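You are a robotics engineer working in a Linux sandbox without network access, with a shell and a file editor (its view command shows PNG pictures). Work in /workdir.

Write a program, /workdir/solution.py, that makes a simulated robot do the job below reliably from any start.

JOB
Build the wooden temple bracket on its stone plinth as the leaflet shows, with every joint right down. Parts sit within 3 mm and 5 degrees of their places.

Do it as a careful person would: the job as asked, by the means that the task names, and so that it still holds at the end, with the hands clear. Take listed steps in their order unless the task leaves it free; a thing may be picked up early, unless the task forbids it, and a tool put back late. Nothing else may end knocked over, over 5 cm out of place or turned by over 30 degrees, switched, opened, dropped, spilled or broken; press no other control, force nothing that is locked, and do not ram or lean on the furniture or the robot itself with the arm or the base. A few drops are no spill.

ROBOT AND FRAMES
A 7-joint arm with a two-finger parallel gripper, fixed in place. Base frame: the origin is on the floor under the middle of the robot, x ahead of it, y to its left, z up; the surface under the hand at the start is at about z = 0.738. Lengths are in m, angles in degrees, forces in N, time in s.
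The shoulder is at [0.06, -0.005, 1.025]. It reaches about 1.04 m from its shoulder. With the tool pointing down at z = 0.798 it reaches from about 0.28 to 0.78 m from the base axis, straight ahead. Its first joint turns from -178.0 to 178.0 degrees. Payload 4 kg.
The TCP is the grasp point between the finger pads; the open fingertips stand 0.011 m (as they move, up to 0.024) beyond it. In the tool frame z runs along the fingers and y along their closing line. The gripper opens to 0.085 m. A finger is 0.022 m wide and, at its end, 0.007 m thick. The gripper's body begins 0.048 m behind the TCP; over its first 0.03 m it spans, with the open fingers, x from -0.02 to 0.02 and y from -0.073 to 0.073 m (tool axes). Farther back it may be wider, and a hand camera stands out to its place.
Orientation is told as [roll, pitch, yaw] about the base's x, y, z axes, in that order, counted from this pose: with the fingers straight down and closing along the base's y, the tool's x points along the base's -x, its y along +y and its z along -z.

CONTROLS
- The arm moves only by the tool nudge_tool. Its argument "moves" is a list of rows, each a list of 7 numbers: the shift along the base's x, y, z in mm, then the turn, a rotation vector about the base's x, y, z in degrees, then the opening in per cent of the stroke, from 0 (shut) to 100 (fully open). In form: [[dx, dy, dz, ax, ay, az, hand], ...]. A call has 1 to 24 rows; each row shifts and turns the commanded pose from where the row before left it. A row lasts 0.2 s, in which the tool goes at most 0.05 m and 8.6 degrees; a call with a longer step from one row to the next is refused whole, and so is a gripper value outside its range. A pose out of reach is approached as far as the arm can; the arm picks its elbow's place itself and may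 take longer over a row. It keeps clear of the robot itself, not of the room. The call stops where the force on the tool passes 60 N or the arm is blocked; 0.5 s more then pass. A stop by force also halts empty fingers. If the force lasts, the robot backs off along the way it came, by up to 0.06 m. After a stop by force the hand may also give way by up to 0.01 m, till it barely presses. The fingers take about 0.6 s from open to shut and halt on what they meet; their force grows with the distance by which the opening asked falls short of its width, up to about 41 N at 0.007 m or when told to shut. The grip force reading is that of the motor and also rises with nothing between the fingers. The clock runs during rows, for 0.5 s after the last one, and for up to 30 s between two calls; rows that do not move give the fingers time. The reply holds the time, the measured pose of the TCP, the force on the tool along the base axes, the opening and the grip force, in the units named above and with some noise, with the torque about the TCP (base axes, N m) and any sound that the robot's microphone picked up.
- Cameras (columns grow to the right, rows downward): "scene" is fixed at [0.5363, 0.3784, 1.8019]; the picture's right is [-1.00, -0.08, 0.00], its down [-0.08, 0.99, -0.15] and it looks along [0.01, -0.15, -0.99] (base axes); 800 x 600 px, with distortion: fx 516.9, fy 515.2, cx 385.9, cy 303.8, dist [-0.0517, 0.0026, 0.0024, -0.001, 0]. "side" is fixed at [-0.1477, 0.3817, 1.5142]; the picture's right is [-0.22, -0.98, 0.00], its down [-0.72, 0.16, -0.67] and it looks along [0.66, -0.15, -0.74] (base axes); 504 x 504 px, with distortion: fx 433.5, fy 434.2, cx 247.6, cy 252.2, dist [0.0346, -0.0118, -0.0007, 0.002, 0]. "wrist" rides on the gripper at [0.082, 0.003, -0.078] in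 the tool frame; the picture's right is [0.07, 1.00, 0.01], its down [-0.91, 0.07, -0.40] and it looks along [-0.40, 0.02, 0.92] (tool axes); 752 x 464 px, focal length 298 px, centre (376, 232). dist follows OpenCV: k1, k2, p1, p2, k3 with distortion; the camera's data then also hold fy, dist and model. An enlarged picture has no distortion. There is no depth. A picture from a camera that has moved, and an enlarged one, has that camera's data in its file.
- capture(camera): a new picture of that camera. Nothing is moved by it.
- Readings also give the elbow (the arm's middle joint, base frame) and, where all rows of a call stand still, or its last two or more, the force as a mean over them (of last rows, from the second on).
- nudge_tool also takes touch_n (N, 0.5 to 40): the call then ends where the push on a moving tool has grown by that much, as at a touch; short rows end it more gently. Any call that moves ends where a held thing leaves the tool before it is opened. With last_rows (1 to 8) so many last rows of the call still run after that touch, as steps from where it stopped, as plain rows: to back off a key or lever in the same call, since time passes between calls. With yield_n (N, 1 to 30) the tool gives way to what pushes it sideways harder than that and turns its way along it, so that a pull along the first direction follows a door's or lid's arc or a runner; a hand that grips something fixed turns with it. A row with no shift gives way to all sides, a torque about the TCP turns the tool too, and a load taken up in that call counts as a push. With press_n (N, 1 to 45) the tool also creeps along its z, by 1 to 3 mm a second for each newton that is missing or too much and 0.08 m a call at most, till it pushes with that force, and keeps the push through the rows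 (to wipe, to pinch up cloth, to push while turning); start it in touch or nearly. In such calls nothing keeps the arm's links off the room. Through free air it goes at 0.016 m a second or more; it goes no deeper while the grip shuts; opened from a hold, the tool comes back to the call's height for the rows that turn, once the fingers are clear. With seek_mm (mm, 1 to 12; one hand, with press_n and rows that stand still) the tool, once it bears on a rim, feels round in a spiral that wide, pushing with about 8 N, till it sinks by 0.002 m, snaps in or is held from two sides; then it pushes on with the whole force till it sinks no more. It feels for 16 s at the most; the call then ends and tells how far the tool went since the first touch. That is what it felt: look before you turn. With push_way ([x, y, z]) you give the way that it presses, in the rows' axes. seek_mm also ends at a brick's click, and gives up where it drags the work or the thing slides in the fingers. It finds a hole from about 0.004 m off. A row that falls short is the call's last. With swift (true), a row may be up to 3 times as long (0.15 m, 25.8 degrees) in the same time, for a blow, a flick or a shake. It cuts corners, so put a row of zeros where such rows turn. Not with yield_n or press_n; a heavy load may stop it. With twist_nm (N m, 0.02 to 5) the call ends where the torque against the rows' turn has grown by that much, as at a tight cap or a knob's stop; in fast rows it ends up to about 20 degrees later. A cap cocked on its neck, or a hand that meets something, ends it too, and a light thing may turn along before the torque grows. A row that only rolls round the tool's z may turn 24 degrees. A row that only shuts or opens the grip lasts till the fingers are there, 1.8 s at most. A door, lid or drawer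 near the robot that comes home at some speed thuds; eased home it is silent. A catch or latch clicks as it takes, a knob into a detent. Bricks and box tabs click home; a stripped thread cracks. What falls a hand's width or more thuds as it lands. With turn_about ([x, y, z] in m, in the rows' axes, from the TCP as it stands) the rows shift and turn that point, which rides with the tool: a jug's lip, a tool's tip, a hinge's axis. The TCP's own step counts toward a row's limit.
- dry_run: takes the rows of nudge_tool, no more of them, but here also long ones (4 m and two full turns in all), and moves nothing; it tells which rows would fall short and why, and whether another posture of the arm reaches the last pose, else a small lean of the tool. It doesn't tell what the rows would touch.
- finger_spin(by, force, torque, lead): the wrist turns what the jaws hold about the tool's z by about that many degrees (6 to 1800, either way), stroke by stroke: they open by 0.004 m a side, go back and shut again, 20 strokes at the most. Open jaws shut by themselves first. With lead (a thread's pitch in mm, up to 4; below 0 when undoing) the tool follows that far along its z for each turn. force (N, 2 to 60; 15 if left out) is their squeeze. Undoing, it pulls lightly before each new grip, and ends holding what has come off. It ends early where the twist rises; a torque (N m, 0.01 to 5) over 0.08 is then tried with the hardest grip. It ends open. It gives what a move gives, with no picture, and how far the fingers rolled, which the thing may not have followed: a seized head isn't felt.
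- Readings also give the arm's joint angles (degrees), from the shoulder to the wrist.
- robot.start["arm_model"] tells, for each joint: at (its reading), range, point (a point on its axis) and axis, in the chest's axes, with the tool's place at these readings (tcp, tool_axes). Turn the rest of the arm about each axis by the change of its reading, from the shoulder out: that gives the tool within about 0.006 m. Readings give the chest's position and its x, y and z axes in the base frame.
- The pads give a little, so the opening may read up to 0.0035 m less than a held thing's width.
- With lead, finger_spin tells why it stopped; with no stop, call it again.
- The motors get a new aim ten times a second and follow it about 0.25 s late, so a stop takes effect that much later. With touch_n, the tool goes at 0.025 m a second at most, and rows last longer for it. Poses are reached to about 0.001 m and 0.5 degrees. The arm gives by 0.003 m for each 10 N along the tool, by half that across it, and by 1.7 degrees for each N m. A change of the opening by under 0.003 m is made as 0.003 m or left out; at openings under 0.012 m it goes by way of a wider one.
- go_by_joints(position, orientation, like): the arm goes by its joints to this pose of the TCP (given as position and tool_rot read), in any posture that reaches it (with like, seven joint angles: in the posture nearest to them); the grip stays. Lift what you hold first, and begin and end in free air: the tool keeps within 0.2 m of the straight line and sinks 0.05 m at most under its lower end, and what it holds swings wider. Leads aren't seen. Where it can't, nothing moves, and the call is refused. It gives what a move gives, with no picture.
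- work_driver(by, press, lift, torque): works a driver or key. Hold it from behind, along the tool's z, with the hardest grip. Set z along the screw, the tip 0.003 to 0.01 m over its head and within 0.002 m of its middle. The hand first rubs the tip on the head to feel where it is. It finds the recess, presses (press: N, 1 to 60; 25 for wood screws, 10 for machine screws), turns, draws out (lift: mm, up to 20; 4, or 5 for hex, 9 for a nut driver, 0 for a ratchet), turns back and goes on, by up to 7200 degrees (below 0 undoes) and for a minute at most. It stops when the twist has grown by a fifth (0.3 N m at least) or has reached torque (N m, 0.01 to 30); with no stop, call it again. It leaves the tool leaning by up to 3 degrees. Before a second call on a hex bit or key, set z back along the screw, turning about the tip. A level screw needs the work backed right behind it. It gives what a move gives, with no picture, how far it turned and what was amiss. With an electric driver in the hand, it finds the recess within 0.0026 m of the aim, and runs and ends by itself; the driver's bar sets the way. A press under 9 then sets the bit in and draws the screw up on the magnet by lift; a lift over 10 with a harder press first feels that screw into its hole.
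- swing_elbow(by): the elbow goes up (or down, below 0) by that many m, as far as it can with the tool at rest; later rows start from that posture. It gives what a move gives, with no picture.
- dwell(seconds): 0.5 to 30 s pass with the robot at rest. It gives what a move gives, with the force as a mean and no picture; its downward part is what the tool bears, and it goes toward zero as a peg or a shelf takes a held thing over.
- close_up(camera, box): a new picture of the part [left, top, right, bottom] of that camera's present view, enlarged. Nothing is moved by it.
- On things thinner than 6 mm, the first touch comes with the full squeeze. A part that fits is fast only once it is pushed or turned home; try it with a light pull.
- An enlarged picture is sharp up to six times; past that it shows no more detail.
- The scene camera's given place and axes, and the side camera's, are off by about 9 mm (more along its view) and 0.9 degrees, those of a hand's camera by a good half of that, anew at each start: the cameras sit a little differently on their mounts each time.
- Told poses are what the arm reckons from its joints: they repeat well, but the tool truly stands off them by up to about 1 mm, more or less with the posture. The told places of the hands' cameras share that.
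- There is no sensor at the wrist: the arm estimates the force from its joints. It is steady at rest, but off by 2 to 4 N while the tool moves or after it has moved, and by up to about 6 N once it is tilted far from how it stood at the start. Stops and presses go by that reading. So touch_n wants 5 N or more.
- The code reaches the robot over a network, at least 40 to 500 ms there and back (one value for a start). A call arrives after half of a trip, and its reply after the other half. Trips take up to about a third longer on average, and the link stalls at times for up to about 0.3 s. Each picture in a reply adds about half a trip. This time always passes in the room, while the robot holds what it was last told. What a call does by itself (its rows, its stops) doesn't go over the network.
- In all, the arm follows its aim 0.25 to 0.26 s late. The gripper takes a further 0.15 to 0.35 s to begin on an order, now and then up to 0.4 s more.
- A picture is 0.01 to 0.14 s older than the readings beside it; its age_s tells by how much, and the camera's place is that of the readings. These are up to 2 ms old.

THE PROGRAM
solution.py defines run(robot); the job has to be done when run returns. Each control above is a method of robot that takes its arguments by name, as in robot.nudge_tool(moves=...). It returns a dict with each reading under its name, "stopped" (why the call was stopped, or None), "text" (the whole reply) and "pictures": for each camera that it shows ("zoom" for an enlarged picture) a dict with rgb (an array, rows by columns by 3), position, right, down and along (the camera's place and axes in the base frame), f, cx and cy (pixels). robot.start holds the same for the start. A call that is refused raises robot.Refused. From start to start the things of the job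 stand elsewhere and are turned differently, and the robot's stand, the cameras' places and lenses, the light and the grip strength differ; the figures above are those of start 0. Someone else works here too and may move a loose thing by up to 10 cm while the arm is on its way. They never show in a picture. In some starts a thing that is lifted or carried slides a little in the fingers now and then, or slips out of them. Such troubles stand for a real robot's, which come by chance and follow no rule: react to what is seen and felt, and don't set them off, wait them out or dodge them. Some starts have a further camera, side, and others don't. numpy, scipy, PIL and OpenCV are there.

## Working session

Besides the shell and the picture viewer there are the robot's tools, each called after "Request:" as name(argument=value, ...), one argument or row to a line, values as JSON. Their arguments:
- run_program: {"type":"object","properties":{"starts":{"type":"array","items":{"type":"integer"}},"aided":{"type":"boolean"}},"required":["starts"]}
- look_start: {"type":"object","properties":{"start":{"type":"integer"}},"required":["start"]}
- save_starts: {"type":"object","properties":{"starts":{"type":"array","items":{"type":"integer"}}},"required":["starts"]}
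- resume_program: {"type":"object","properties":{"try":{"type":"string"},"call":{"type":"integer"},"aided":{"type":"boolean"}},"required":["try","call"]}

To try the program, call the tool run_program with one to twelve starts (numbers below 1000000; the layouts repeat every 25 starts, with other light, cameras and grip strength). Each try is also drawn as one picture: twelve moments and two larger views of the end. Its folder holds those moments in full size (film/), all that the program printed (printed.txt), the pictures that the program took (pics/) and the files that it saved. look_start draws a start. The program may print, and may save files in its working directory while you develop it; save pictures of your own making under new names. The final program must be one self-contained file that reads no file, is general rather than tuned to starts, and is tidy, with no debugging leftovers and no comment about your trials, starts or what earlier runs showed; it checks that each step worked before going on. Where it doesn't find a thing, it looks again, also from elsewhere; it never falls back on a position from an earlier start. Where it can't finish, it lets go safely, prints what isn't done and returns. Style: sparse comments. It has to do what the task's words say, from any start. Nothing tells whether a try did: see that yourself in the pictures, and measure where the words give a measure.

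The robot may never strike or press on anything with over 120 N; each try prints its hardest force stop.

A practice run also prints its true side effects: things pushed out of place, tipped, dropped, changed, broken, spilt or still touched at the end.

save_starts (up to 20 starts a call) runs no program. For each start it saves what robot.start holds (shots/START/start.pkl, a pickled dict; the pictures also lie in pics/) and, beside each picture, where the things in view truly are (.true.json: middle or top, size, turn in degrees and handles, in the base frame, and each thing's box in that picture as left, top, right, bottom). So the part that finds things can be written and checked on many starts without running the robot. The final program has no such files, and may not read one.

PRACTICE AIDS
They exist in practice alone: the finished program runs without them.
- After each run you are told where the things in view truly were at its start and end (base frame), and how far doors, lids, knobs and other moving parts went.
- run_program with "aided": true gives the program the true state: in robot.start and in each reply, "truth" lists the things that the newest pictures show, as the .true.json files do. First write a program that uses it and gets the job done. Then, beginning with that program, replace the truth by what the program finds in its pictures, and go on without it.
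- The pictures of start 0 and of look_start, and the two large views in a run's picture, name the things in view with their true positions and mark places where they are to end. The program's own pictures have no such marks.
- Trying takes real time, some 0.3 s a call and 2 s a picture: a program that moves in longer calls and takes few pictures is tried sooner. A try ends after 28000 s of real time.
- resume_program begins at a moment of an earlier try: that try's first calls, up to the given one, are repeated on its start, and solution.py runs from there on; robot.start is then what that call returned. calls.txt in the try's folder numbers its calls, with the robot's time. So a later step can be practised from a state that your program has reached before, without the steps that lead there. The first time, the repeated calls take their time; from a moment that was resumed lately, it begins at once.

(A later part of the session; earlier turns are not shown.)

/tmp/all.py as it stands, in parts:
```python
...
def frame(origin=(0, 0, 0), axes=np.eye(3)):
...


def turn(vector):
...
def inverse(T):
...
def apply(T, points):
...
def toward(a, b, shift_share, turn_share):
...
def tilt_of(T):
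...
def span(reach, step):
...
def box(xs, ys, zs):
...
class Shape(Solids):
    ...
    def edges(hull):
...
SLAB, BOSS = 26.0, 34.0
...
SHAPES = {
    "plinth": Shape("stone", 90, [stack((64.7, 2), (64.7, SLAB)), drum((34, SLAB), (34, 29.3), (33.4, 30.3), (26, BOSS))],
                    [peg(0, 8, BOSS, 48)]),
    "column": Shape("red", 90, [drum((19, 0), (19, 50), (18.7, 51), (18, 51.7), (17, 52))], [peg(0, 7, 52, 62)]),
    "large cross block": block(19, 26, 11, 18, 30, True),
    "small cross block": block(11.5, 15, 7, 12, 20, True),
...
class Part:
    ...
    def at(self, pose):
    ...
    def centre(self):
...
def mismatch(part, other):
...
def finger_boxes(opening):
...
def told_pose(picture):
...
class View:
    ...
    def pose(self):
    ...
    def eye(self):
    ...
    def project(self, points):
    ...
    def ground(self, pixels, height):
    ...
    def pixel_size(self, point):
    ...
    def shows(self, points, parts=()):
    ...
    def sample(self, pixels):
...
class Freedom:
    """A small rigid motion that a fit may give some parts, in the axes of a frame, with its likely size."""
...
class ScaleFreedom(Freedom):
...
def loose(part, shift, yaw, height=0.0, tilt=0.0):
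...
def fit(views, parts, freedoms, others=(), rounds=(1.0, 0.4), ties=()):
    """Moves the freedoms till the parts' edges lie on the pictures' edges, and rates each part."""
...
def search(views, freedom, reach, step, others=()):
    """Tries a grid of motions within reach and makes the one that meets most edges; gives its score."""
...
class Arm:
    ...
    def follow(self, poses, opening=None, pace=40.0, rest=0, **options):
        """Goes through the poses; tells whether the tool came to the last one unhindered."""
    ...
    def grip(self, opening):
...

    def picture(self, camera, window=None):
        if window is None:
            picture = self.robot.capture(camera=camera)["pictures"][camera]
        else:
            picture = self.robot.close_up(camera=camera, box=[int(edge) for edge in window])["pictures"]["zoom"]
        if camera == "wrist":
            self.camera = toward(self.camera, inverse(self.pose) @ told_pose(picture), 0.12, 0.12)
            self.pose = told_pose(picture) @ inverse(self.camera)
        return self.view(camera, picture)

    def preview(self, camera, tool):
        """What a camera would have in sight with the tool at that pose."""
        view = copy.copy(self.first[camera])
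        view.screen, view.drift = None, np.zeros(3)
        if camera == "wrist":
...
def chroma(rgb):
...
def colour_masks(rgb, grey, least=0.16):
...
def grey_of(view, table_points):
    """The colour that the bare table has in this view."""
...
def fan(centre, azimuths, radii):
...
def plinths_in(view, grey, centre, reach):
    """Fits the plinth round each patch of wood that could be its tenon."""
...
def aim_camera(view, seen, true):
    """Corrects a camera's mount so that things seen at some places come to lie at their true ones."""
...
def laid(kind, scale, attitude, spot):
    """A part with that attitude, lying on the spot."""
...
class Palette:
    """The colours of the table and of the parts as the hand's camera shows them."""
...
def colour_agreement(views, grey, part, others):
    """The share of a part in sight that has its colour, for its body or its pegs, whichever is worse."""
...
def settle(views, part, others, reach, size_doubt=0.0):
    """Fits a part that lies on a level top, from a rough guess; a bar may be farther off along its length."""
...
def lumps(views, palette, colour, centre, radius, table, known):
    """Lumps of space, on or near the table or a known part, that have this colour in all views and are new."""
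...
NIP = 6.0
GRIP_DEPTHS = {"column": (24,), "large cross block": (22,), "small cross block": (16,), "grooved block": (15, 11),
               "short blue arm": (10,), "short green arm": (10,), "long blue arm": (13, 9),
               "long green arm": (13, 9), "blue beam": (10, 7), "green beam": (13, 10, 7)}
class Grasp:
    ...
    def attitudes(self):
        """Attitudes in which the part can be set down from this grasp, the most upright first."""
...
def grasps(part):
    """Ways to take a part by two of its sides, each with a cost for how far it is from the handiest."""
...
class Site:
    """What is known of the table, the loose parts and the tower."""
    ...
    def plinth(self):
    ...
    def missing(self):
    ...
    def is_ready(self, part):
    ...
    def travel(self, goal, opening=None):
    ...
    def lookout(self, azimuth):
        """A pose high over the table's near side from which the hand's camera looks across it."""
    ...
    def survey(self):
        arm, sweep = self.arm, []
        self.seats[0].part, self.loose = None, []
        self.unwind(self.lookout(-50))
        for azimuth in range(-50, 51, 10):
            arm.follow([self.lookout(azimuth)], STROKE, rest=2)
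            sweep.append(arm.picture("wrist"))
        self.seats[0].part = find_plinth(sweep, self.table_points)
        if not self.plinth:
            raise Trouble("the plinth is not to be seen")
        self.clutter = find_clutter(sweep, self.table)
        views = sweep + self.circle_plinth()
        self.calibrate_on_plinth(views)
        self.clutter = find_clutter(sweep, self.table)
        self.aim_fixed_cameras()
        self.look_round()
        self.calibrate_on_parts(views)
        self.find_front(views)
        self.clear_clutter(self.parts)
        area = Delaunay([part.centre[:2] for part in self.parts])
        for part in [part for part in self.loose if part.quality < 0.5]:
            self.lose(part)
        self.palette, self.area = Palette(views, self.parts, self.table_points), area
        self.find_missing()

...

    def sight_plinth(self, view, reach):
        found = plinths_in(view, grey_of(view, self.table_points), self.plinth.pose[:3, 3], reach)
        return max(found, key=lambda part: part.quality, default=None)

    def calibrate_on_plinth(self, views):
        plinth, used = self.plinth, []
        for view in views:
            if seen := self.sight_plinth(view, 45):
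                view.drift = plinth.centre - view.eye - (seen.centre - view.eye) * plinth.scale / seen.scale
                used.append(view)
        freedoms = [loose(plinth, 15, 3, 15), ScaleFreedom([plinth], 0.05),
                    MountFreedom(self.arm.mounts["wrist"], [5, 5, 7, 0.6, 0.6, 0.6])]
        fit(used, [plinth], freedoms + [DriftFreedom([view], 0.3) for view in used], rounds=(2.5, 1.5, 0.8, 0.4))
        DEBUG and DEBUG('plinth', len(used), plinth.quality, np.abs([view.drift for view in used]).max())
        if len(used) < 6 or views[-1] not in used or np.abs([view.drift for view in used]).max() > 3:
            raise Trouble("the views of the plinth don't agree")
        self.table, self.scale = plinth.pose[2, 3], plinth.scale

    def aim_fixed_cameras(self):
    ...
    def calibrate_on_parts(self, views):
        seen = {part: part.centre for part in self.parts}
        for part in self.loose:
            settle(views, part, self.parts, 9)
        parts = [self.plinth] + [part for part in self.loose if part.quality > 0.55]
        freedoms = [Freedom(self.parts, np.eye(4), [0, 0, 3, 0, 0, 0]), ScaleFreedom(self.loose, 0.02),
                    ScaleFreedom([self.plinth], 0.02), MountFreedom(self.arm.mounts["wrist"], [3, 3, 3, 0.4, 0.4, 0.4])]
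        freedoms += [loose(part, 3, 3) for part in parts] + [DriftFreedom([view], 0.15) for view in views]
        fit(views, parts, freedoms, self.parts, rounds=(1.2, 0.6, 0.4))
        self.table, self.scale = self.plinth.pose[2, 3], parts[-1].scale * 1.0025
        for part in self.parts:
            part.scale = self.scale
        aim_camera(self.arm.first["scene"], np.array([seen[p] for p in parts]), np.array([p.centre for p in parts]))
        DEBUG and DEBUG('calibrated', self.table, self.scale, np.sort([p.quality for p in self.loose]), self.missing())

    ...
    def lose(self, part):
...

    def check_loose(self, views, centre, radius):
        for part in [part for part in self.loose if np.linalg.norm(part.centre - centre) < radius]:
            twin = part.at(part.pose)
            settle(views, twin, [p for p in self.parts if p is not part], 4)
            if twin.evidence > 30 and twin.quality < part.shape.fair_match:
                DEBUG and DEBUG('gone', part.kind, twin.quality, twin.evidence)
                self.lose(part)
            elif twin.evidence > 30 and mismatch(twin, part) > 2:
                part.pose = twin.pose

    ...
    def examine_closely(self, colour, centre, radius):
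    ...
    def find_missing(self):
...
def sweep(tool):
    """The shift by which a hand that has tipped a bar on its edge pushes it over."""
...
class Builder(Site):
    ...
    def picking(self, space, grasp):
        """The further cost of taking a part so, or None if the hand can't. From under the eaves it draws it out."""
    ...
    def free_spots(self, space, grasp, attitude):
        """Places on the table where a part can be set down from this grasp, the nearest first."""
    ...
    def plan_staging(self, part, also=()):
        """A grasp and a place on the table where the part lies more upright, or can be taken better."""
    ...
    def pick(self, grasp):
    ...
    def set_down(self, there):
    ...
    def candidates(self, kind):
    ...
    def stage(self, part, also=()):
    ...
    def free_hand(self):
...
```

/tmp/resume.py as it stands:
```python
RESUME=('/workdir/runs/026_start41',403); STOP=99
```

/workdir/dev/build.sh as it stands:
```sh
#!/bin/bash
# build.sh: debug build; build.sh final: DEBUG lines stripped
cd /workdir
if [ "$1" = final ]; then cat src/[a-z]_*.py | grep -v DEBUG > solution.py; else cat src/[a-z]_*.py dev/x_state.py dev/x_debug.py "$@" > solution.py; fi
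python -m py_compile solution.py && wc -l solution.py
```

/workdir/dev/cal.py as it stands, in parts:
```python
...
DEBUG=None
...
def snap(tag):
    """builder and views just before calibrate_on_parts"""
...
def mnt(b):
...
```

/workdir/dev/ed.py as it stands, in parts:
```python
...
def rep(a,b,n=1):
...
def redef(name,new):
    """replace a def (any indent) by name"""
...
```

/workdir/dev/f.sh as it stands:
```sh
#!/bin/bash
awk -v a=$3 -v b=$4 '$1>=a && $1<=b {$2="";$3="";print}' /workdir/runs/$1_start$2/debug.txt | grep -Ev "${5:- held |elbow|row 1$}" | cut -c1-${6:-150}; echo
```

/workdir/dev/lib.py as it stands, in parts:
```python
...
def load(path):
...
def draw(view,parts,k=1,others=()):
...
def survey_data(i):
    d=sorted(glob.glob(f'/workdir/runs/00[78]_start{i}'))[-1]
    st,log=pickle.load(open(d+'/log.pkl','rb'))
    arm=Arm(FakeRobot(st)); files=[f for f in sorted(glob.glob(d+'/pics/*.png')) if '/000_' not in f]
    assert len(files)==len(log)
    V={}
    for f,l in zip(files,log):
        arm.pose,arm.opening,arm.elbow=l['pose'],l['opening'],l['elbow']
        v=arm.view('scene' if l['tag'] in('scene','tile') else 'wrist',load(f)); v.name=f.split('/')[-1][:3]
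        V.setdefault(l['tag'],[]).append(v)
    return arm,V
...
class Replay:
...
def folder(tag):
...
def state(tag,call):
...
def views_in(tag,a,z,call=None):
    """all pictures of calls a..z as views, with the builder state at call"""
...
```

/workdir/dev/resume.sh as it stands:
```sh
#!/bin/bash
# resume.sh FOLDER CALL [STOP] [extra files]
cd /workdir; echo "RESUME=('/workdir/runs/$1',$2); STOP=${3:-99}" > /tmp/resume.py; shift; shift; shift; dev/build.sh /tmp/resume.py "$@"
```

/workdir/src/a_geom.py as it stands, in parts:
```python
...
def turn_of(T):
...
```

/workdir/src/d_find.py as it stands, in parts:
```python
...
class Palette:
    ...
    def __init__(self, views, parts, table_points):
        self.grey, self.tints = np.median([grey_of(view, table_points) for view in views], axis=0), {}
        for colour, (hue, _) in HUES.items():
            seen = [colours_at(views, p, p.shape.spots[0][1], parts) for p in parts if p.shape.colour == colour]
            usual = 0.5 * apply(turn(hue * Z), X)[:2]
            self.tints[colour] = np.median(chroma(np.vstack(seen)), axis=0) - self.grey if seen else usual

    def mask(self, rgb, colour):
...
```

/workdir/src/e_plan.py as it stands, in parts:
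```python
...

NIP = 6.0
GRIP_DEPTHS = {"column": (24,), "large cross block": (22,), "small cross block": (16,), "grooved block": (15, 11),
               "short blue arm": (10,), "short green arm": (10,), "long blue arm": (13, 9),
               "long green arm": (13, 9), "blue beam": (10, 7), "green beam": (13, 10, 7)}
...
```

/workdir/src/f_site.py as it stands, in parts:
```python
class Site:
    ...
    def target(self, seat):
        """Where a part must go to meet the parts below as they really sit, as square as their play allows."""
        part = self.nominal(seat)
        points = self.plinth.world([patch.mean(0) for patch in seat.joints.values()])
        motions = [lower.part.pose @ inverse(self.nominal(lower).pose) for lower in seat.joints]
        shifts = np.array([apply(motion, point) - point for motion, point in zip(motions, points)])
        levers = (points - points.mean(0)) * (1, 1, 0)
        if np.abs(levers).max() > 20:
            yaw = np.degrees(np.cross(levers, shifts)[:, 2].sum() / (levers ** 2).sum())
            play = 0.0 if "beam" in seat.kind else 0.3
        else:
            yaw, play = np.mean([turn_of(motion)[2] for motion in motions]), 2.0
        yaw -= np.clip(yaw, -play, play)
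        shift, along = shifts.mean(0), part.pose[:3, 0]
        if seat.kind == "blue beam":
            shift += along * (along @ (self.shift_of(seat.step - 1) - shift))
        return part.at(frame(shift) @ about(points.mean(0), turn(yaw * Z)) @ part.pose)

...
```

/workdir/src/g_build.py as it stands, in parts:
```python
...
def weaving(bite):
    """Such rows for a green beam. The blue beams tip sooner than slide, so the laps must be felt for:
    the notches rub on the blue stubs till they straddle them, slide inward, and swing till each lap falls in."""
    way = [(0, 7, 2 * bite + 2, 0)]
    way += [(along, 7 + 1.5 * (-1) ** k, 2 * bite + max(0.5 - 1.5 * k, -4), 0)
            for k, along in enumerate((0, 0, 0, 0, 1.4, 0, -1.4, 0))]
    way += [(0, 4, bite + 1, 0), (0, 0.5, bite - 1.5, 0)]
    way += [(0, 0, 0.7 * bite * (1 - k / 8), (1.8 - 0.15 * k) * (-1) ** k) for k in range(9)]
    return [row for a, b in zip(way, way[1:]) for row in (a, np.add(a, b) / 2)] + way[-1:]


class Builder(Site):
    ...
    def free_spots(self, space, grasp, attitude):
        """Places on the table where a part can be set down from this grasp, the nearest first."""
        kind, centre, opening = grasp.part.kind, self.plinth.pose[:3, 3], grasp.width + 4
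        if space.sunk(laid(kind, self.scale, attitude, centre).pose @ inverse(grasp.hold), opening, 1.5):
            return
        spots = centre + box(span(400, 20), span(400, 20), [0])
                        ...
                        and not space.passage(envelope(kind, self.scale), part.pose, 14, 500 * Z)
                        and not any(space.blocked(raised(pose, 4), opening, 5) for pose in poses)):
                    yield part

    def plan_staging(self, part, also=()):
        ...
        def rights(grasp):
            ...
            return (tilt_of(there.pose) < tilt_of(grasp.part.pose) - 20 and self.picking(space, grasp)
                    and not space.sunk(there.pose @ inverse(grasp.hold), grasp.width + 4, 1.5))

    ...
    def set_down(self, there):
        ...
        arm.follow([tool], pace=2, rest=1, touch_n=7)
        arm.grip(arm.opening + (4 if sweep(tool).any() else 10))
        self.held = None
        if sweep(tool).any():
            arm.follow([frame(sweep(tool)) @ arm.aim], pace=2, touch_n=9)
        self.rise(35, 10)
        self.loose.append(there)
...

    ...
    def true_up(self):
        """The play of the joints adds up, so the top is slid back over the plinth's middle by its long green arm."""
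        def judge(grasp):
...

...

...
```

View /tmp/m.png

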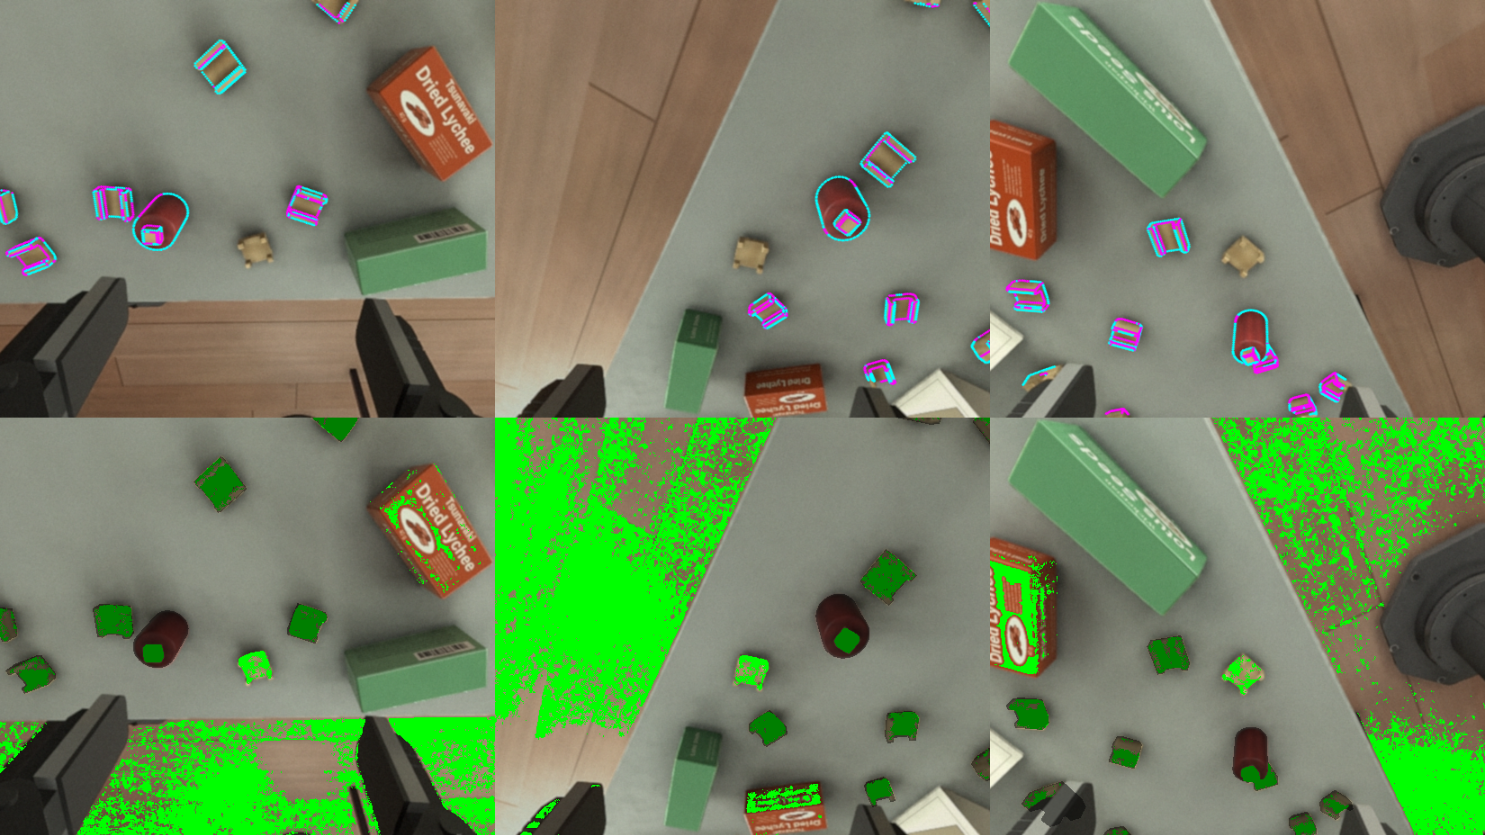

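```bash
cd /workdir/dev; cat > t1.py <<'E'
from cal import *
import lib; lib.DEBUG=None
b,views=snap('31:52'); e=b.arm.mounts['scene'].error; print(e[:3,3],turn_of(e))
_,V=views_in('31:52',40,44,300)
n,v=[(n,v) for n,v in V.items() if v.cam=='scene'][0]; v.mount.error=np.eye(4)
g=grey_of(v,b.table_points); print(n,g,[(p.centre-b.plinth.centre,p.quality) for p in plinths_in(v,g,b.plinth.pose[:3,3],80)])
m=colour_masks(cv2.GaussianBlur(v.rgb,(0,0),0.8),g); a=v.rgb[...,::-1].copy()
for k,c in zip(m,((0,255,255),(0,0,255),(255,0,0),(0,255,0))): a[m[k]]=c
p=v.project(b.plinth.centre).astype(int); cut=lambda im: cv2.resize(im[max(p[1]-100,0):p[1]+100,max(p[0]-100,0):p[0]+100],(500,500))
cv2.imwrite('/tmp/m.png',np.hstack([cut(draw(v,[b.plinth])),cut(a)]))
E
python t1.py; sed -n '/^def fingertip/,/^class /p' ../src/a_geom.py | head -40
```

```text
[0. 0. 0.] [0. 0. 0.]
42 [-0.04 -0.12] []
def fingertip(opening):
    """How far the fingertips stand beyond the TCP."""
    return np.sqrt(57 ** 2 - (opening / 2 - 5) ** 2) - 32.5


def finger_boxes(opening):
    def link(half, *outline):
        return np.array([(x, y, z) for x in (-half, half) for y, z in outline])

    y, tip = opening / 2, fingertip(opening)
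    side = [box((-11, 11), (y, y + 7), (tip - 38, tip)),
            box((-7.5, 7.5), (y + 7, y + 14), (tip - 38, tip - 6.5)),
            link(14, (y, tip - 37), (y + 15, tip - 37), (y + 31, tip - 47), (69, -68), (42, -85), (y, tip - 56)),
            link(20, (y, tip - 56), (y + 11, tip - 56), (24, -85), (0, -85), (0, -48))]
    return side + [b * (1, -1, 1) for b in side]
```

View /tmp/m.png

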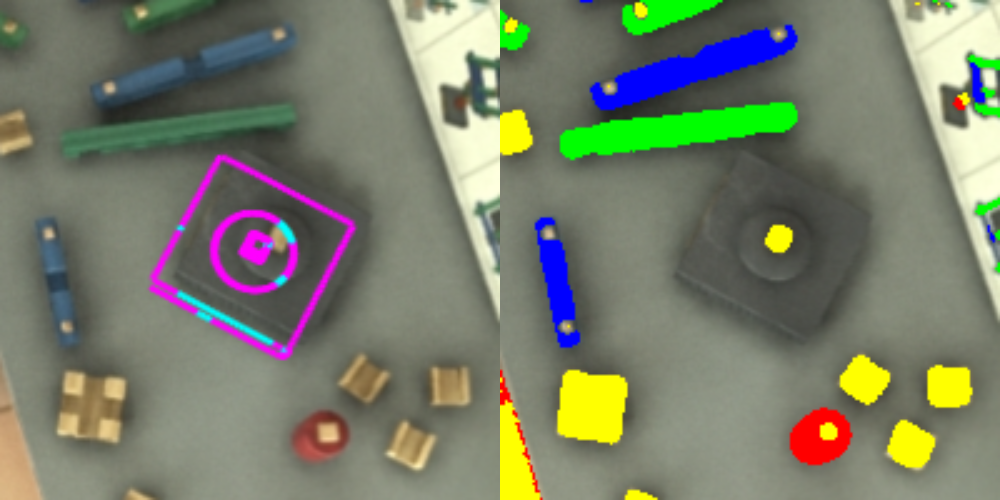

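```bash
cd /workdir/dev; cat > t1.py <<'E'
from lib import *
import lib; lib.DEBUG=None
b,V=views_in('31:38',1,72,264)
P=np.array([[300,380,0],[420,230,0],[600,100,0],[750,280,0],[620,480,0]])+b.table*Z
for n,v in V.items():
    if n%3==0 and n<56: continue
    im=chroma(cv2.GaussianBlur(v.rgb,(0,0),3)); s=v.shows(P,b.parts); px=v.project(P).astype(int)
    if s.any(): print(n,v.cam[0],' '.join('%5.2f %5.2f |'%tuple(im[p[1],p[0]]) if k else ' '*12+'|' for p,k in zip(px,s)),'mean',chroma(v.rgb.reshape(-1,3).mean(0)))
E
python t1.py
```

```text
8 w             |  0.15  0.06 |  0.16  0.04 |             |             | mean [ 0.21 -0.04]
10 w             |  0.14  0.06 |  0.16  0.04 |             |             | mean [ 0.2  -0.01]
14 w  0.15  0.05 |  0.14  0.05 |  0.23 -0.07 |             |  0.14  0.05 | mean [0.18 0.  ]
16 w  0.14  0.05 |  0.14  0.06 |  0.26 -0.10 |             |  0.14  0.06 | mean [ 0.18 -0.  ]
20 w  0.16  0.05 |             |             |             |  0.12  0.09 | mean [ 0.22 -0.07]
22 w  0.15  0.05 |             |             |             |  0.11  0.13 | mean [ 0.24 -0.1 ]
26 w             |  0.14  0.06 |             |             |  0.13  0.05 | mean [0.16 0.01]
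28 w             |  0.14  0.06 |             |             |  0.15  0.05 | mean [0.16 0.03]
32 w  0.15  0.05 |  0.14  0.06 |             |             |  0.14  0.05 | mean [0.17 0.  ]
34 w             |  0.14  0.06 |             |             |  0.14  0.05 | mean [0.15 0.02]
38 w  0.14  0.04 |  0.14  0.05 |             |             |  0.14  0.05 | mean [0.17 0.01]
40 w  0.15  0.05 |  0.14  0.05 |             |             |  0.14  0.05 | mean [0.14 0.04]
43 s -0.03 -0.05 | -0.03 -0.04 | -0.01 -0.04 |             | -0.03 -0.04 | mean [ 0.06 -0.12]
50 s             |             | -0.01 -0.06 |             |             | mean [-0.01 -0.07]
53 s             |             |             |             | -0.03 -0.04 | mean [-0.04 -0.03]
58 w  0.15  0.05 |  0.14  0.05 |             |             |  0.14  0.05 | mean [0.18 0.01]
60 w  0.02 -0.07 |  0.01 -0.07 |             |             |             | mean [ 0.1  -0.19]
62 w  0.01 -0.07 | -0.01 -0.03 |             |             |             | mean [ 0.14 -0.2 ]
65 w  0.01 -0.08 |             |             |             |             | mean [ 0.09 -0.17]
```

```bash
cd /workdir/dev; cat > t1.py <<'E'
from lib import *
import lib; lib.DEBUG=None
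for tag in ('31:38','31:48','31:52','31:49','31:53','30:44','30:40','31:45','31:46','31:55'):
    b,V=views_in(tag,1,80,max(k for k in pickle.load(open(folder(tag)+'/log.pkl','rb'))[2] if k<300))
    R=Replay(folder(tag)); G={}
    P=b.plinth.pose[:3,3]+box(span(500,10),span(500,10),[0]); P=P[b.area.find_simplex(P[:,:2])>=0]
    for n,v in V.items():
        s=v.shows(P,b.parts)
        if s.sum()>30: G.setdefault(v.cam[0]+R.log[n-1][0][:2],[]).append(np.median(chroma(v.sample(v.project(P[s]))),axis=0))
    print(tag,' '.join('%s %s±%.2f'%(k,np.median(g,axis=0),np.std(g,axis=0).max()) for k,g in sorted(G.items())))
E
python t1.py
```

```text
31:38 sca [-0.03 -0.05]±0.00 scl [-0.03 -0.05]±0.01 wca [0.14 0.05]±0.01 wcl [ 0.01 -0.07]±0.01
31:48 sca [-0.05 -0.1 ]±0.00 scl [-0.05 -0.1 ]±0.00 wca [ 0.02 -0.1 ]±0.00 wcl [-0.03 -0.1 ]±0.00
31:52 sca [-0.03 -0.12]±0.00 scl [-0.03 -0.12]±0.01 wca [ 0.06 -0.08]±0.00 wcl [-0.04 -0.11]±0.00
31:49 sca [-0.05  0.02]±0.00 scl [-0.05  0.01]±0.01 wca [0.   0.01]±0.00 wcl [-0.03  0.04]±0.00
31:53 sca [-0.01 -0.02]±0.00 scl [-0.02 -0.03]±0.01 wca [-0.09 -0.09]±0.01 wcl [-0.06  0.01]±0.01
30:44 sca [-0.04  0.01]±0.00 scl [-0.05  0.01]±0.00 wca [0.01 0.04]±0.01 wcl [-0.04  0.01]±0.00
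30:40 sca [ 0.02 -0.11]±0.00 scl [ 0.02 -0.1 ]±0.03 wca [-0.02 -0.04]±0.01 wcl [ 0.02 -0.08]±0.01
31:45 sca [ 0.11 -0.11]±0.00 scl [ 0.1 -0.1]±0.02 wca [-0.01 -0.13]±0.01 wcl [ 0.01 -0.05]±0.01
31:46 sca [0.08 0.01]±0.00 scl [0.08 0.  ]±0.04 wca [-0.02 -0.07]±0.01 wcl [0.08 0.01]±0.00
31:55 sca [ 0.   -0.14]±0.00 scl [ 0.   -0.14]±0.00 wca [ 0.03 -0.05]±0.01 wcl [-0.02 -0.12]±0.01
```

```bash
cd /workdir/dev; cat > e.py <<'E'
from ed import *
redef('picture','''
    def picture(self, camera, window=None):
        # An enlarged picture has a colour cast of its own, so all of the hand's pictures are taken as such.
        if window is None and camera == "wrist":
            window = 0, 0, *self.first[camera].size
        if window is None:
            picture = self.robot.capture(camera=camera)["pictures"][camera]
        else:
            picture = self.robot.close_up(camera=camera, box=[int(edge) for edge in window])["pictures"]["zoom"]
        if camera == "wrist":
            self.camera = toward(self.camera, inverse(self.pose) @ told_pose(picture), 0.12, 0.12)
            self.pose = told_pose(picture) @ inverse(self.camera)
        return self.view(camera, picture)
''')
redef('plinths_in','''
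def tenons_in(view, grey, centre, reach):
    """The plinth's foot for each patch of wood that could be its tenon."""
    masks = colour_masks(cv2.GaussianBlur(view.rgb, (0, 0), 0.8), grey)
    vivid = np.any(list(masks.values()), axis=0)
    _, _, stats, middles = cv2.connectedComponentsWithStats((masks["wood"] | masks["red"]).astype(np.uint8))
    for stat, middle in zip(stats[1:], middles[1:]):
        foot = view.ground(middle, centre[2] + 42) - 42 * Z
        width, height, side = np.array([stat[2], stat[3], np.sqrt(stat[4])]) * view.pixel_size(foot + 42 * Z)
        if not 10 < side < 34 or max(width, height) > 1.8 * side or np.linalg.norm(foot - centre) > reach:
            continue
        ring = fan(foot + SLAB * Z, range(0, 360, 15), (36, 48))
        ring = view.project(ring[view.shows(ring)]).astype(int)
        if len(ring) >= 36 and vivid[ring[:, 1], ring[:, 0]].mean() <= 0.3:
            yield foot


def plinths_in(view, grey, centre, reach):
    for foot in tenons_in(view, grey, centre, reach):
        trials = [Part("plinth", frame(foot) @ turn(yaw * Z), scale)
                  for yaw in range(0, 90, 15) for scale in (0.87, 0.93, 0.99, 1.05, 1.11)]
        best = max(trials, key=lambda part: search([view], loose(part, 1, 1), [3, 3, 0, 0, 0, 8], 3.0))
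        fit([view], [best], [loose(best, 5, 5, 0, 0.7), ScaleFreedom([best], 0.05)], rounds=(2.5, 1.5, 0.8))
        if best.quality > 0.35:
            yield best
''')
redef('aim_fixed_cameras','''
    def aim_scene_camera(self):
        self.travel(self.lookout(-45))
        view, foot = self.arm.picture("scene"), self.plinth.pose[:3, 3]
        if seen := list(tenons_in(view, grey_of(view, self.table_points), foot, 80)):
            aim_camera(view, np.array([min(seen, key=lambda other: np.linalg.norm(other - foot))]), foot[None])
''')
rep('self.aim_fixed_cameras()','self.aim_scene_camera()')
redef('sight_plinth','')
rep('''            if seen := self.sight_plinth(view, 45):
''','''            found = plinths_in(view, grey_of(view, self.table_points), plinth.pose[:3, 3], 45)
            if seen := max(found, key=lambda part: part.quality, default=None):
''')
rep('''        seen = {part: part.centre for part in self.parts}
''','''        seen = {part: part.centre for part in self.parts}
        search(views, Freedom(self.loose, self.plinth.pose, [1] * 6), [30, 30, 0, 0, 0, 1.5], 3)
''')
rep('''        for part in [part for part in self.loose if part.quality < 0.5]:
            self.lose(part)
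        self.palette, self.area = Palette(views, self.parts, self.table_points), area
''','''        self.palette = Palette(views, self.parts, self.table_points)
        for part in [part for part in self.loose if not self.bears_out(views, part, self.parts)]:
            self.lose(part)
        self.area = area
''')
redef('check_loose','''
    def bears_out(self, views, part, others):
        """Whether some views show a part that was fitted to them; from afar its colour tells more than its edges."""
        return part.quality > (0.27 if colour_agreement(views, self.palette.grey, part, others) > 0.9 else 0.55)

    def check_loose(self, views, centre, radius):
        for part in [part for part in self.loose if np.linalg.norm(part.centre - centre) < radius]:
            twin, others = part.at(part.pose), [p for p in self.parts if p is not part]
            settle(views, twin, others, 4)
            moved = mismatch(twin, part) > 2
            if twin.evidence > 30 and (moved and twin.quality < 0.55 or not self.bears_out(views, twin, others)):
                DEBUG and DEBUG('gone', part.kind, twin.quality, twin.evidence)
                self.lose(part)
            elif twin.evidence > 30 and moved:
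                part.pose = twin.pose
''')
E
python e.py; cat > t1.py <<'E'
from cal import *
import lib; lib.DEBUG=None
for tag in sys.argv[1:]:
    b,views=snap(tag); b.calibrate_on_parts(views); b.palette=Palette(views,b.parts,b.table_points)
    print(tag,mnt(b),b.plinth.pose[:3,3],round(b.scale,3),sorted((round(p.quality,2),round(float(colour_agreement(views,b.palette.grey,p,b.parts)),2)) for p in b.loose))
E
(python t1.py 31:52 31:38 > /tmp/a.txt 2>&1 &  python t1.py 31:48 30:44 > /tmp/b.txt 2>&1; wait); cat /tmp/a.txt /tmp/b.txt
```

```text
31:52 [-1.83 -4.95 -5.63  0.27 -0.23 -0.23] [513.13 415.87 733.55] 0.976 [(0.59, 0.94), (0.6, 0.94), (0.67, 0.92), (0.68, 0.99), (0.69, 0.97), (0.7, 0.96), (0.72, 0.99), (0.73, 0.96), (0.76, 0.91), (0.8, 0.99), (0.82, 0.95), (0.84, 0.72), (0.86, 0.95), (0.88, 0.99), (0.88, 1.0), (0.89, 0.99), (0.9, 0.97), (0.92, 0.74), (0.93, 1.0)]
31:38 [-0.58  3.95 -8.51  0.31  0.21  0.02] [551.24 311.39 735.42] 1.05 [(0.39, 0.92), (0.45, 0.94), (0.46, 0.93), (0.46, 0.94), (0.5, 0.91), (0.52, 0.93), (0.6, 0.96), (0.63, 0.97), (0.65, 0.93), (0.71, 0.98), (0.73, 0.97), (0.78, 0.96), (0.79, 0.69), (0.82, 0.99), (0.87, 0.72), (0.87, 0.98), (0.87, 0.98), (0.87, 1.0), (0.92, 0.99)]
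31:48 [-3.39 -0.   -2.4   0.33  0.05 -0.45] [506.44 310.92 744.4 ] 0.934 [(0.32, 0.9), (0.37, 0.9), (0.39, 0.87), (0.4, 0.94), (0.43, 0.9), (0.46, 0.96), (0.47, 0.92), (0.6, 0.97), (0.63, 1.0), (0.65, 0.71), (0.65, 0.94), (0.7, 0.98), (0.73, 0.94), (0.75, 0.99), (0.75, 0.99), (0.83, 0.98), (0.84, 0.85), (0.84, 0.97), (0.85, 0.95)]
30:44 [-6.9   3.02  9.78 -0.21 -0.21 -0.25] [549.61  25.53 732.48] 1.057 [(0.37, 0.92), (0.48, 0.92), (0.5, 0.82), (0.54, 0.91), (0.54, 0.93), (0.55, 0.99), (0.64, 0.91), (0.69, 0.93), (0.7, 0.94), (0.72, 0.96), (0.73, 0.91), (0.76, 0.98), (0.79, 0.77), (0.82, 0.98), (0.84, 0.73), (0.84, 0.94), (0.85, 0.97), (0.85, 0.98), (0.88, 0.98)]
```

```bash
cd /workdir/dev; sed -i 's/part, others) > 0.9 else 0.55)/part, others) > 0.8 else 0.55)/' ../src/f_site.py; cat > t1.py <<'E'
from lib import *
import lib; lib.DEBUG=None
for a,z in ((186,194),(130,136),(158,165)):
    b,V=views_in('31:48',a,z,260); views=list(V.values())[:3]
    c=np.array([662,-13,b.table+40])
    for pal in (b.palette,Palette(views,b.parts,b.table_points)):
        L=lumps(views,pal,'wood',c,220,b.table,b.parts)
        print(pal.grey,pal.tints['wood'],[(l.mean(0).round().tolist(),len(l)*166) for l in L])
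E
python t1.py
```

```text
[ 0.02 -0.1 ] [ 0.18 -0.2 ] [([571.0, -215.0, 775.0], 79846), ([663.0, -174.0, 768.0], 21580), ([479.0, 2.0, 786.0], 14774)]
[-0.03 -0.1 ] [ 0.16 -0.23] [([661.0, -11.0, 759.0], 16766)]
[ 0.02 -0.1 ] [ 0.18 -0.2 ] [([666.0, -11.0, 759.0], 5312)]
[-0.03 -0.1 ] [ 0.16 -0.23] [([663.0, -10.0, 760.0], 15770)]
[ 0.02 -0.1 ] [ 0.18 -0.2 ] [([613.0, -221.0, 783.0], 9296), ([694.0, -194.0, 768.0], 79680), ([530.0, -24.0, 793.0], 8134), ([664.0, -11.0, 758.0], 2822)]
[-0.03 -0.1 ] [ 0.16 -0.23] [([662.0, -12.0, 759.0], 16932)]
numpy/_core/fromnumeric.py:3860: RuntimeWarning: Mean of empty slice.
  return _methods._mean(a, axis=axis, dtype=dtype,
numpy/_core/_methods.py:136: RuntimeWarning: invalid value encountered in divide
  ret = um.true_divide(
```

```bash
cd /workdir/dev; cat > e.py <<'E'
from ed import *
rep('NIP = 6.0','NIP = 8.5')
rep('inverse(grasp.hold), opening, 1.5):','inverse(grasp.hold), opening, 0.3):')
rep('grasp.width + 4, 1.5))','grasp.width + 4, 0.3))')
rep('''        arm.grip(arm.opening + (4 if sweep(tool).any() else 10))
        self.held = None
        if sweep(tool).any():
            arm.follow([frame(sweep(tool)) @ arm.aim], pace=2, touch_n=9)
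''','''        arm.grip(arm.opening + (3.2 if sweep(tool).any() else 10))
        self.held = None
        if sweep(tool).any():
            arc = [share * sweep(tool) + lift * Z for share, lift in ((0.25, 2.8), (0.5, 4), (1, 4))]
            arm.follow([frame(shift) @ arm.aim for shift in arc], pace=2, touch_n=9)
''')
rep('''            self.tints[colour] = np.median(chroma(np.vstack(seen)), axis=0) - self.grey if seen else usual
''','''            self.tints[colour] = np.median(chroma(np.vstack(seen)), axis=0) - self.grey if any(map(len, seen)) else usual
''')
E
python e.py; cat > x_roll.py <<'E'
def _trials(self):
    self.palette.grey = np.array([-0.03, -0.1]); self.hints = []
    self.missing = lambda: collections.Counter({k: v for k, v in Site.missing(self).items() if 'block' not in k})
    def refind(kind, colour, place):
        self.hints = []
        self.examine_closely(colour, place, SHAPES[kind].radius + 30)
        return self.loose[-1] if not self.missing() else None
    def topple(part, sign):
        space = self.space(part); GRIP_DEPTHS[part.kind], old = (NIP / part.scale,), GRIP_DEPTHS[part.kind]
        options = sorted((g for g in grasps(part) if abs(g.hold[2, 0]) < 0.1), key=lambda g: g.cost); GRIP_DEPTHS[part.kind] = old
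        for g in options:
            if self.picking(space, g):
                for there in self.free_spots(space, g, frame(axes=part.pose[:3, :3]) @ turn(40 * sign * X)):
                    self.pick(g); self.set_down(there); return there.centre
    for kind in ('short blue arm', 'short blue arm', 'short green arm', 'short green arm', 'blue beam', 'green beam', 'long green arm', 'long blue arm'):
        try:
            part = self.candidates(kind)[0]; colour = part.shape.colour
            if self.is_ready(part):
                place = topple(part, (-1) ** (_spy.n % 2)); part = refind(kind, colour, place)
            for k in range(3):
                if self.is_ready(part): break
                before = tilt_of(part.pose)
                if not self.stage(part): DEBUG('TROUBLE', 'no plan', kind); break
                part = refind(kind, colour, self.hints[-1])
                DEBUG('TROUBLE', 'ROLL', kind, before, tilt_of(part.pose))
        except Exception as e:
            DEBUG('TROUBLE', repr(e), traceback.format_exc()[-300:])
            self.free_hand(); self.find_missing()
Builder.build = _trials
E
cd ..; dev/resume.sh 031_start48 440 99 dev/x_roll.py
```

```text
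2440 solution.py
```

Request:
resume_program(
  try="031_start48",
  call=440,
)

```text
start 48: the program ran to its end; ended at 2744 s after 502 calls; force stops 0; side effects: none; picture: runs/032_start48/film.png
truly, at the start (base frame, m): stone plinth middle [0.508, 0.311, 0.767], turned 44.0 degrees; round column middle [0.627, 0.073, 0.774], turned -44.0 degrees; large cross block middle [0.834, 0.241, 0.759], turned -139.0 degrees; short blue arm middle [0.279, 0.331, 0.759], turned -16.0 degrees; short green arm middle [0.167, 0.398, 0.759], turned -54.0 degrees; grooved block middle [0.493, 0.135, 0.754], turned 159.0 degrees; grooved block middle [0.601, 0.114, 0.754], turned -136.0 degrees; grooved block middle [0.383, 0.231, 0.754], turned 11.0 degrees; grooved block middle [0.516, 0.188, 0.754], turned -138.0 degrees; small cross block middle [0.662, -0.012, 0.754], turned -26.0 degrees; long blue arm middle [0.277, 0.622, 0.759], turned -128.0 degrees; long green arm middle [0.436, 0.397, 0.759], turned 54.0 degrees; grooved block middle [0.859, 0.104, 0.754], turned 13.0 degrees; grooved block middle [0.758, 0.128, 0.754], turned 176.0 degrees; grooved block middle [0.752, 0.303, 0.754], turned -145.0 degrees; grooved block middle [0.732, -0.011, 0.754], turned 118.0 degrees
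truly, at the end (base frame, m): stone plinth middle [0.508, 0.311, 0.767], turned 44.0 degrees; round column middle [0.507, 0.312, 0.806], turned -136.0 degrees; large cross block middle [0.507, 0.311, 0.839], turned 134.0 degrees; short blue arm middle [0.287, 0.371, 0.753], turned -27.0 degrees; short green arm middle [0.187, 0.391, 0.753], turned -53.0 degrees; grooved block middle [0.493, 0.135, 0.754], turned 159.0 degrees; grooved block middle [0.601, 0.114, 0.754], turned -136.0 degrees; grooved block middle [0.383, 0.231, 0.754], turned 11.0 degrees; grooved block middle [0.516, 0.188, 0.754], turned -138.0 degrees; small cross block middle [0.669, -0.038, 0.754], turned -16.0 degrees; long blue arm middle [0.628, 0.031, 0.753], turned -171.0 degrees; long green arm middle [0.327, 0.291, 0.753], turned 42.0 degrees; grooved block middle [0.859, 0.104, 0.754], turned 13.0 degrees; grooved block middle [0.758, 0.128, 0.754], turned 176.0 degrees; grooved block middle [0.752, 0.303, 0.754], turned -145.0 degrees; grooved block middle [0.732, -0.011, 0.754], turned 118.0 degrees
461  ROLL short blue arm 90.00 90.00
482  ROLL short blue arm 90.00 90.00
503  ROLL short blue arm 90.00 90.00
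856  ROLL long green arm 90.00 90.00
902  ROLL long blue arm 90.00 90.00
922  ROLL long blue arm 90.00 90.00
942  ROLL long blue arm 90.00 90.00
```

```bash
cd /workdir; grep -E "ROLL|no plan|Error" runs/032_start48/debug.txt | awk '{$2="";$3="";$4="";$5="";print}' | tr -s ' ' | tr '\n' ';'; dev/f.sh 032 48 440 483 "elbow|recognise"; python dev/calls.py 032_start48 450 456
```

```text
461 short blue arm 90.00 90.00;482 short blue arm 90.00 90.00;503 short blue arm 90.00 90.00;524 short blue arm 90.00 90.00;546 short blue arm 90.00 90.00;568 short blue arm 90.00 90.00;627 short green arm 90.00 90.00;648 short green arm 90.00 90.00;669 short green arm 90.00 90.00;733 green beam 90.00 90.00;754 green beam 90.00 90.00;775 green beam 90.00 90.00;816 long green arm 90.00 90.00;836 long green arm 90.00 90.00;856 long green arm 90.00 90.00;902 long blue arm 90.00 90.00;922 long blue arm 90.00 90.00;942 long blue arm 90.00 90.00;440   === staging short blue arm [305.91 358.68 752.8 ] 90.00 ([286.88 370.16 752.8 ] 90.00 7 12 15.00 [0. 0. 1.])
443   locate short blue arm [-0.12 0.52 0.09] 0.98
446   gripped 22.40 22.41 [-0.9 0.7 -0.3]
449   held [-0.05 0.34 0.32] [ 0.04 -0.22 -0.03] (0.97)
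461   FOUND short blue arm [287.07 369.84 753.19] 0.80 89.88 0.44
461   TROUBLE ROLL short blue arm 90.00 90.00
461   === staging short blue arm [287.07 369.84 752.8 ] 90.00 ([286.88 370.16 752.8 ] 90.00 7 12 15.00 [0. 0. 1.])
464   locate short blue arm [-0.03 0.6 -0.02] 0.99
467   gripped 22.40 22.41 [-0.3 0.5 -1.2]
470   held [-0.01 0.27 0.33] [ 0.05 -0.08 -0.16] (0.98)
482   FOUND short blue arm [287. 369.67 753.16] 0.87 89.87 0.43
482   TROUBLE ROLL short blue arm 90.00 90.00
482   === staging short blue arm [287. 369.67 752.8 ] 90.00 ([286.88 370.16 752.8 ] 90.00 7 12 15.00 [0. 0. 1.])

450 nudge 2 t 1443.9 [312.  353.5 789.1] err [ 6.9 -4.5 -2.1] [0.2 0.4 0.2] F [-0.4, 2.4, -1.2] o 0.0224 30.6 [ 21  47 -36 104  16  41  92]  
451 nudge 8 t 1446.4 [312.7 353.8 775.4] err [ 7.5 -4.3 -2. ] [0.2 0.4 0.2] F [-0.5, 1.0, -0.7] o 0.0224 30.7 [ 22  48 -35 104  16  39  92]  
452 nudge 2 t 1448.1 [312.6 353.9 775.5] err [ 7.4 -4.2 -1.9] [0.2 0.4 0.2] F [-0.5, 0.9, -0.3] o 0.0323 0.0 [ 22  48 -35 104  16  39  92]  
453 nudge 6 t 1450.2 [312.6 354.  811.2] err [ 7.4 -4.1 -1.2] [0.2 0.4 0.2] F [-0.6, -0.3, -2.9] o 0.0323 0.0 [ 21  44 -36 103  13  44  93]  
454 nudge 1 t 1451.5 [312.5 354.  810.9] err [ 7.3 -4.1 -1.5] [0.2 0.4 0.2] F [-0.4, -0.4, -2.9] o 0.0323 0.0 [ 21  44 -36 103  13  44  93]  
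455 nudge 16 t 1455.5 [293.6 398.  881.9] err [ 7.3 -4.1 -2.3] [0.4 0.  0.4] F [0.5, -0.7, -2.2] o 0.0851 0.0 [59 39 -2 83  3 71  5]  
```

```bash
cd /workdir/dev; cat > t1.py <<'E'
from lib import *
import lib; lib.DEBUG=None
b=state('31:48',440); part=b.candidates('short blue arm')[0]; space=b.space(part)
for g in grasps(part):
    if g.depth==NIP and abs(g.hold[2,0])<0.1:
        a=g.attitudes()[0]; tool=laid(part.kind,b.scale,a,b.plinth.pose[:3,3]).pose@inverse(g.hold)
        print(round(tilt_of(a)),g.width,np.array([apply(tool,x)[:,2].min()-b.table for x in finger_boxes(round(g.width+4))]),apply(tool,b.arm.housing.corners)[:,2].min()-b.table,b.picking(space,g),[t.centre for t in itertools.islice(b.free_spots(space,g,a),1)])
t=time.time(); c,g,there=b.plan_staging(part); print(c,g.depth,tilt_of(there.pose),time.time()-t)
E
python t1.py
```

```text
50 22.41490618653296 [22.1  31.58 50.44 65.    0.89  1.37 21.46 41.21] 82.56184325353263 0.16326530612244897 []
50 22.41490618653296 [22.1  31.58 50.44 65.    0.89  1.37 21.46 41.21] 82.56184325353547 0.16326530612244897 []
50 22.41490618653296 [ 0.89  1.37 21.46 41.21 22.1  31.58 50.44 65.  ] 76.31325264352984 0.16326530612244897 []
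50 22.41490618653296 [ 0.89  1.37 21.46 41.21 22.1  31.58 50.44 65.  ] 76.313252643527 0.16326530612244897 []
22.741665306115447 12 89.999999999972 7.037401437759399
```

```bash
cd /workdir; sed -i 's/space.blocked(raised(pose, 4), opening, 5)/space.blocked(raised(pose, 5), opening, 5)/' src/g_build.py; (cd dev; python t1.py | tail -1); dev/resume.sh 031_start48 440 99 dev/x_roll.py
```

```text
13.765665306115451 8.5 49.99999999997201 0.025412797927856445
2440 solution.py
```

Request:
resume_program(
  try="031_start48",
  call=440,
)

```text
start 48: the program ran to its end; ended at 2585 s after 467 calls; force stops 0; side effects: none; picture: runs/033_start48/film.png
truly, at the start (base frame, m): stone plinth middle [0.508, 0.311, 0.767], turned 44.0 degrees; round column middle [0.627, 0.073, 0.774], turned -44.0 degrees; large cross block middle [0.834, 0.241, 0.759], turned -139.0 degrees; short blue arm middle [0.279, 0.331, 0.759], turned -16.0 degrees; short green arm middle [0.167, 0.398, 0.759], turned -54.0 degrees; grooved block middle [0.493, 0.135, 0.754], turned 159.0 degrees; grooved block middle [0.601, 0.114, 0.754], turned -136.0 degrees; grooved block middle [0.383, 0.231, 0.754], turned 11.0 degrees; grooved block middle [0.516, 0.188, 0.754], turned -138.0 degrees; small cross block middle [0.662, -0.012, 0.754], turned -26.0 degrees; long blue arm middle [0.277, 0.622, 0.759], turned -128.0 degrees; long green arm middle [0.436, 0.397, 0.759], turned 54.0 degrees; grooved block middle [0.859, 0.104, 0.754], turned 13.0 degrees; grooved block middle [0.758, 0.128, 0.754], turned 176.0 degrees; grooved block middle [0.752, 0.303, 0.754], turned -145.0 degrees; grooved block middle [0.732, -0.011, 0.754], turned 118.0 degrees
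truly, at the end (base frame, m): stone plinth middle [0.508, 0.311, 0.767], turned 44.0 degrees; round column middle [0.507, 0.312, 0.806], turned -136.0 degrees; large cross block middle [0.507, 0.311, 0.839], turned 134.0 degrees; short blue arm middle [0.281, 0.386, 0.759], turned 20.0 degrees; short green arm middle [0.289, 0.294, 0.759], turned -100.0 degrees; grooved block middle [0.493, 0.135, 0.754], turned 159.0 degrees; grooved block middle [0.601, 0.114, 0.754], turned -136.0 degrees; grooved block middle [0.383, 0.231, 0.754], turned 11.0 degrees; grooved block middle [0.516, 0.188, 0.754], turned -138.0 degrees; small cross block middle [0.671, -0.027, 0.754], turned -6.0 degrees; long blue arm middle [0.687, 0.331, 0.753], turned -129.0 degrees; long green arm middle [0.654, 0.017, 0.759], turned 27.0 degrees; grooved block middle [0.859, 0.104, 0.754], turned 13.0 degrees; grooved block middle [0.758, 0.128, 0.754], turned 176.0 degrees; grooved block middle [0.752, 0.303, 0.754], turned -145.0 degrees; grooved block middle [0.732, -0.011, 0.754], turned 118.0 degrees
464  ROLL short blue arm 90.00 90.00
489  ROLL short blue arm 90.00 0.00
531  ROLL short blue arm 90.00 90.00
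821  ROLL long green arm 90.00 0.00
866  ROLL long blue arm 94.00 94.31
886  ROLL long blue arm 94.31 90.00
907  ROLL long blue arm 90.00 90.00
```

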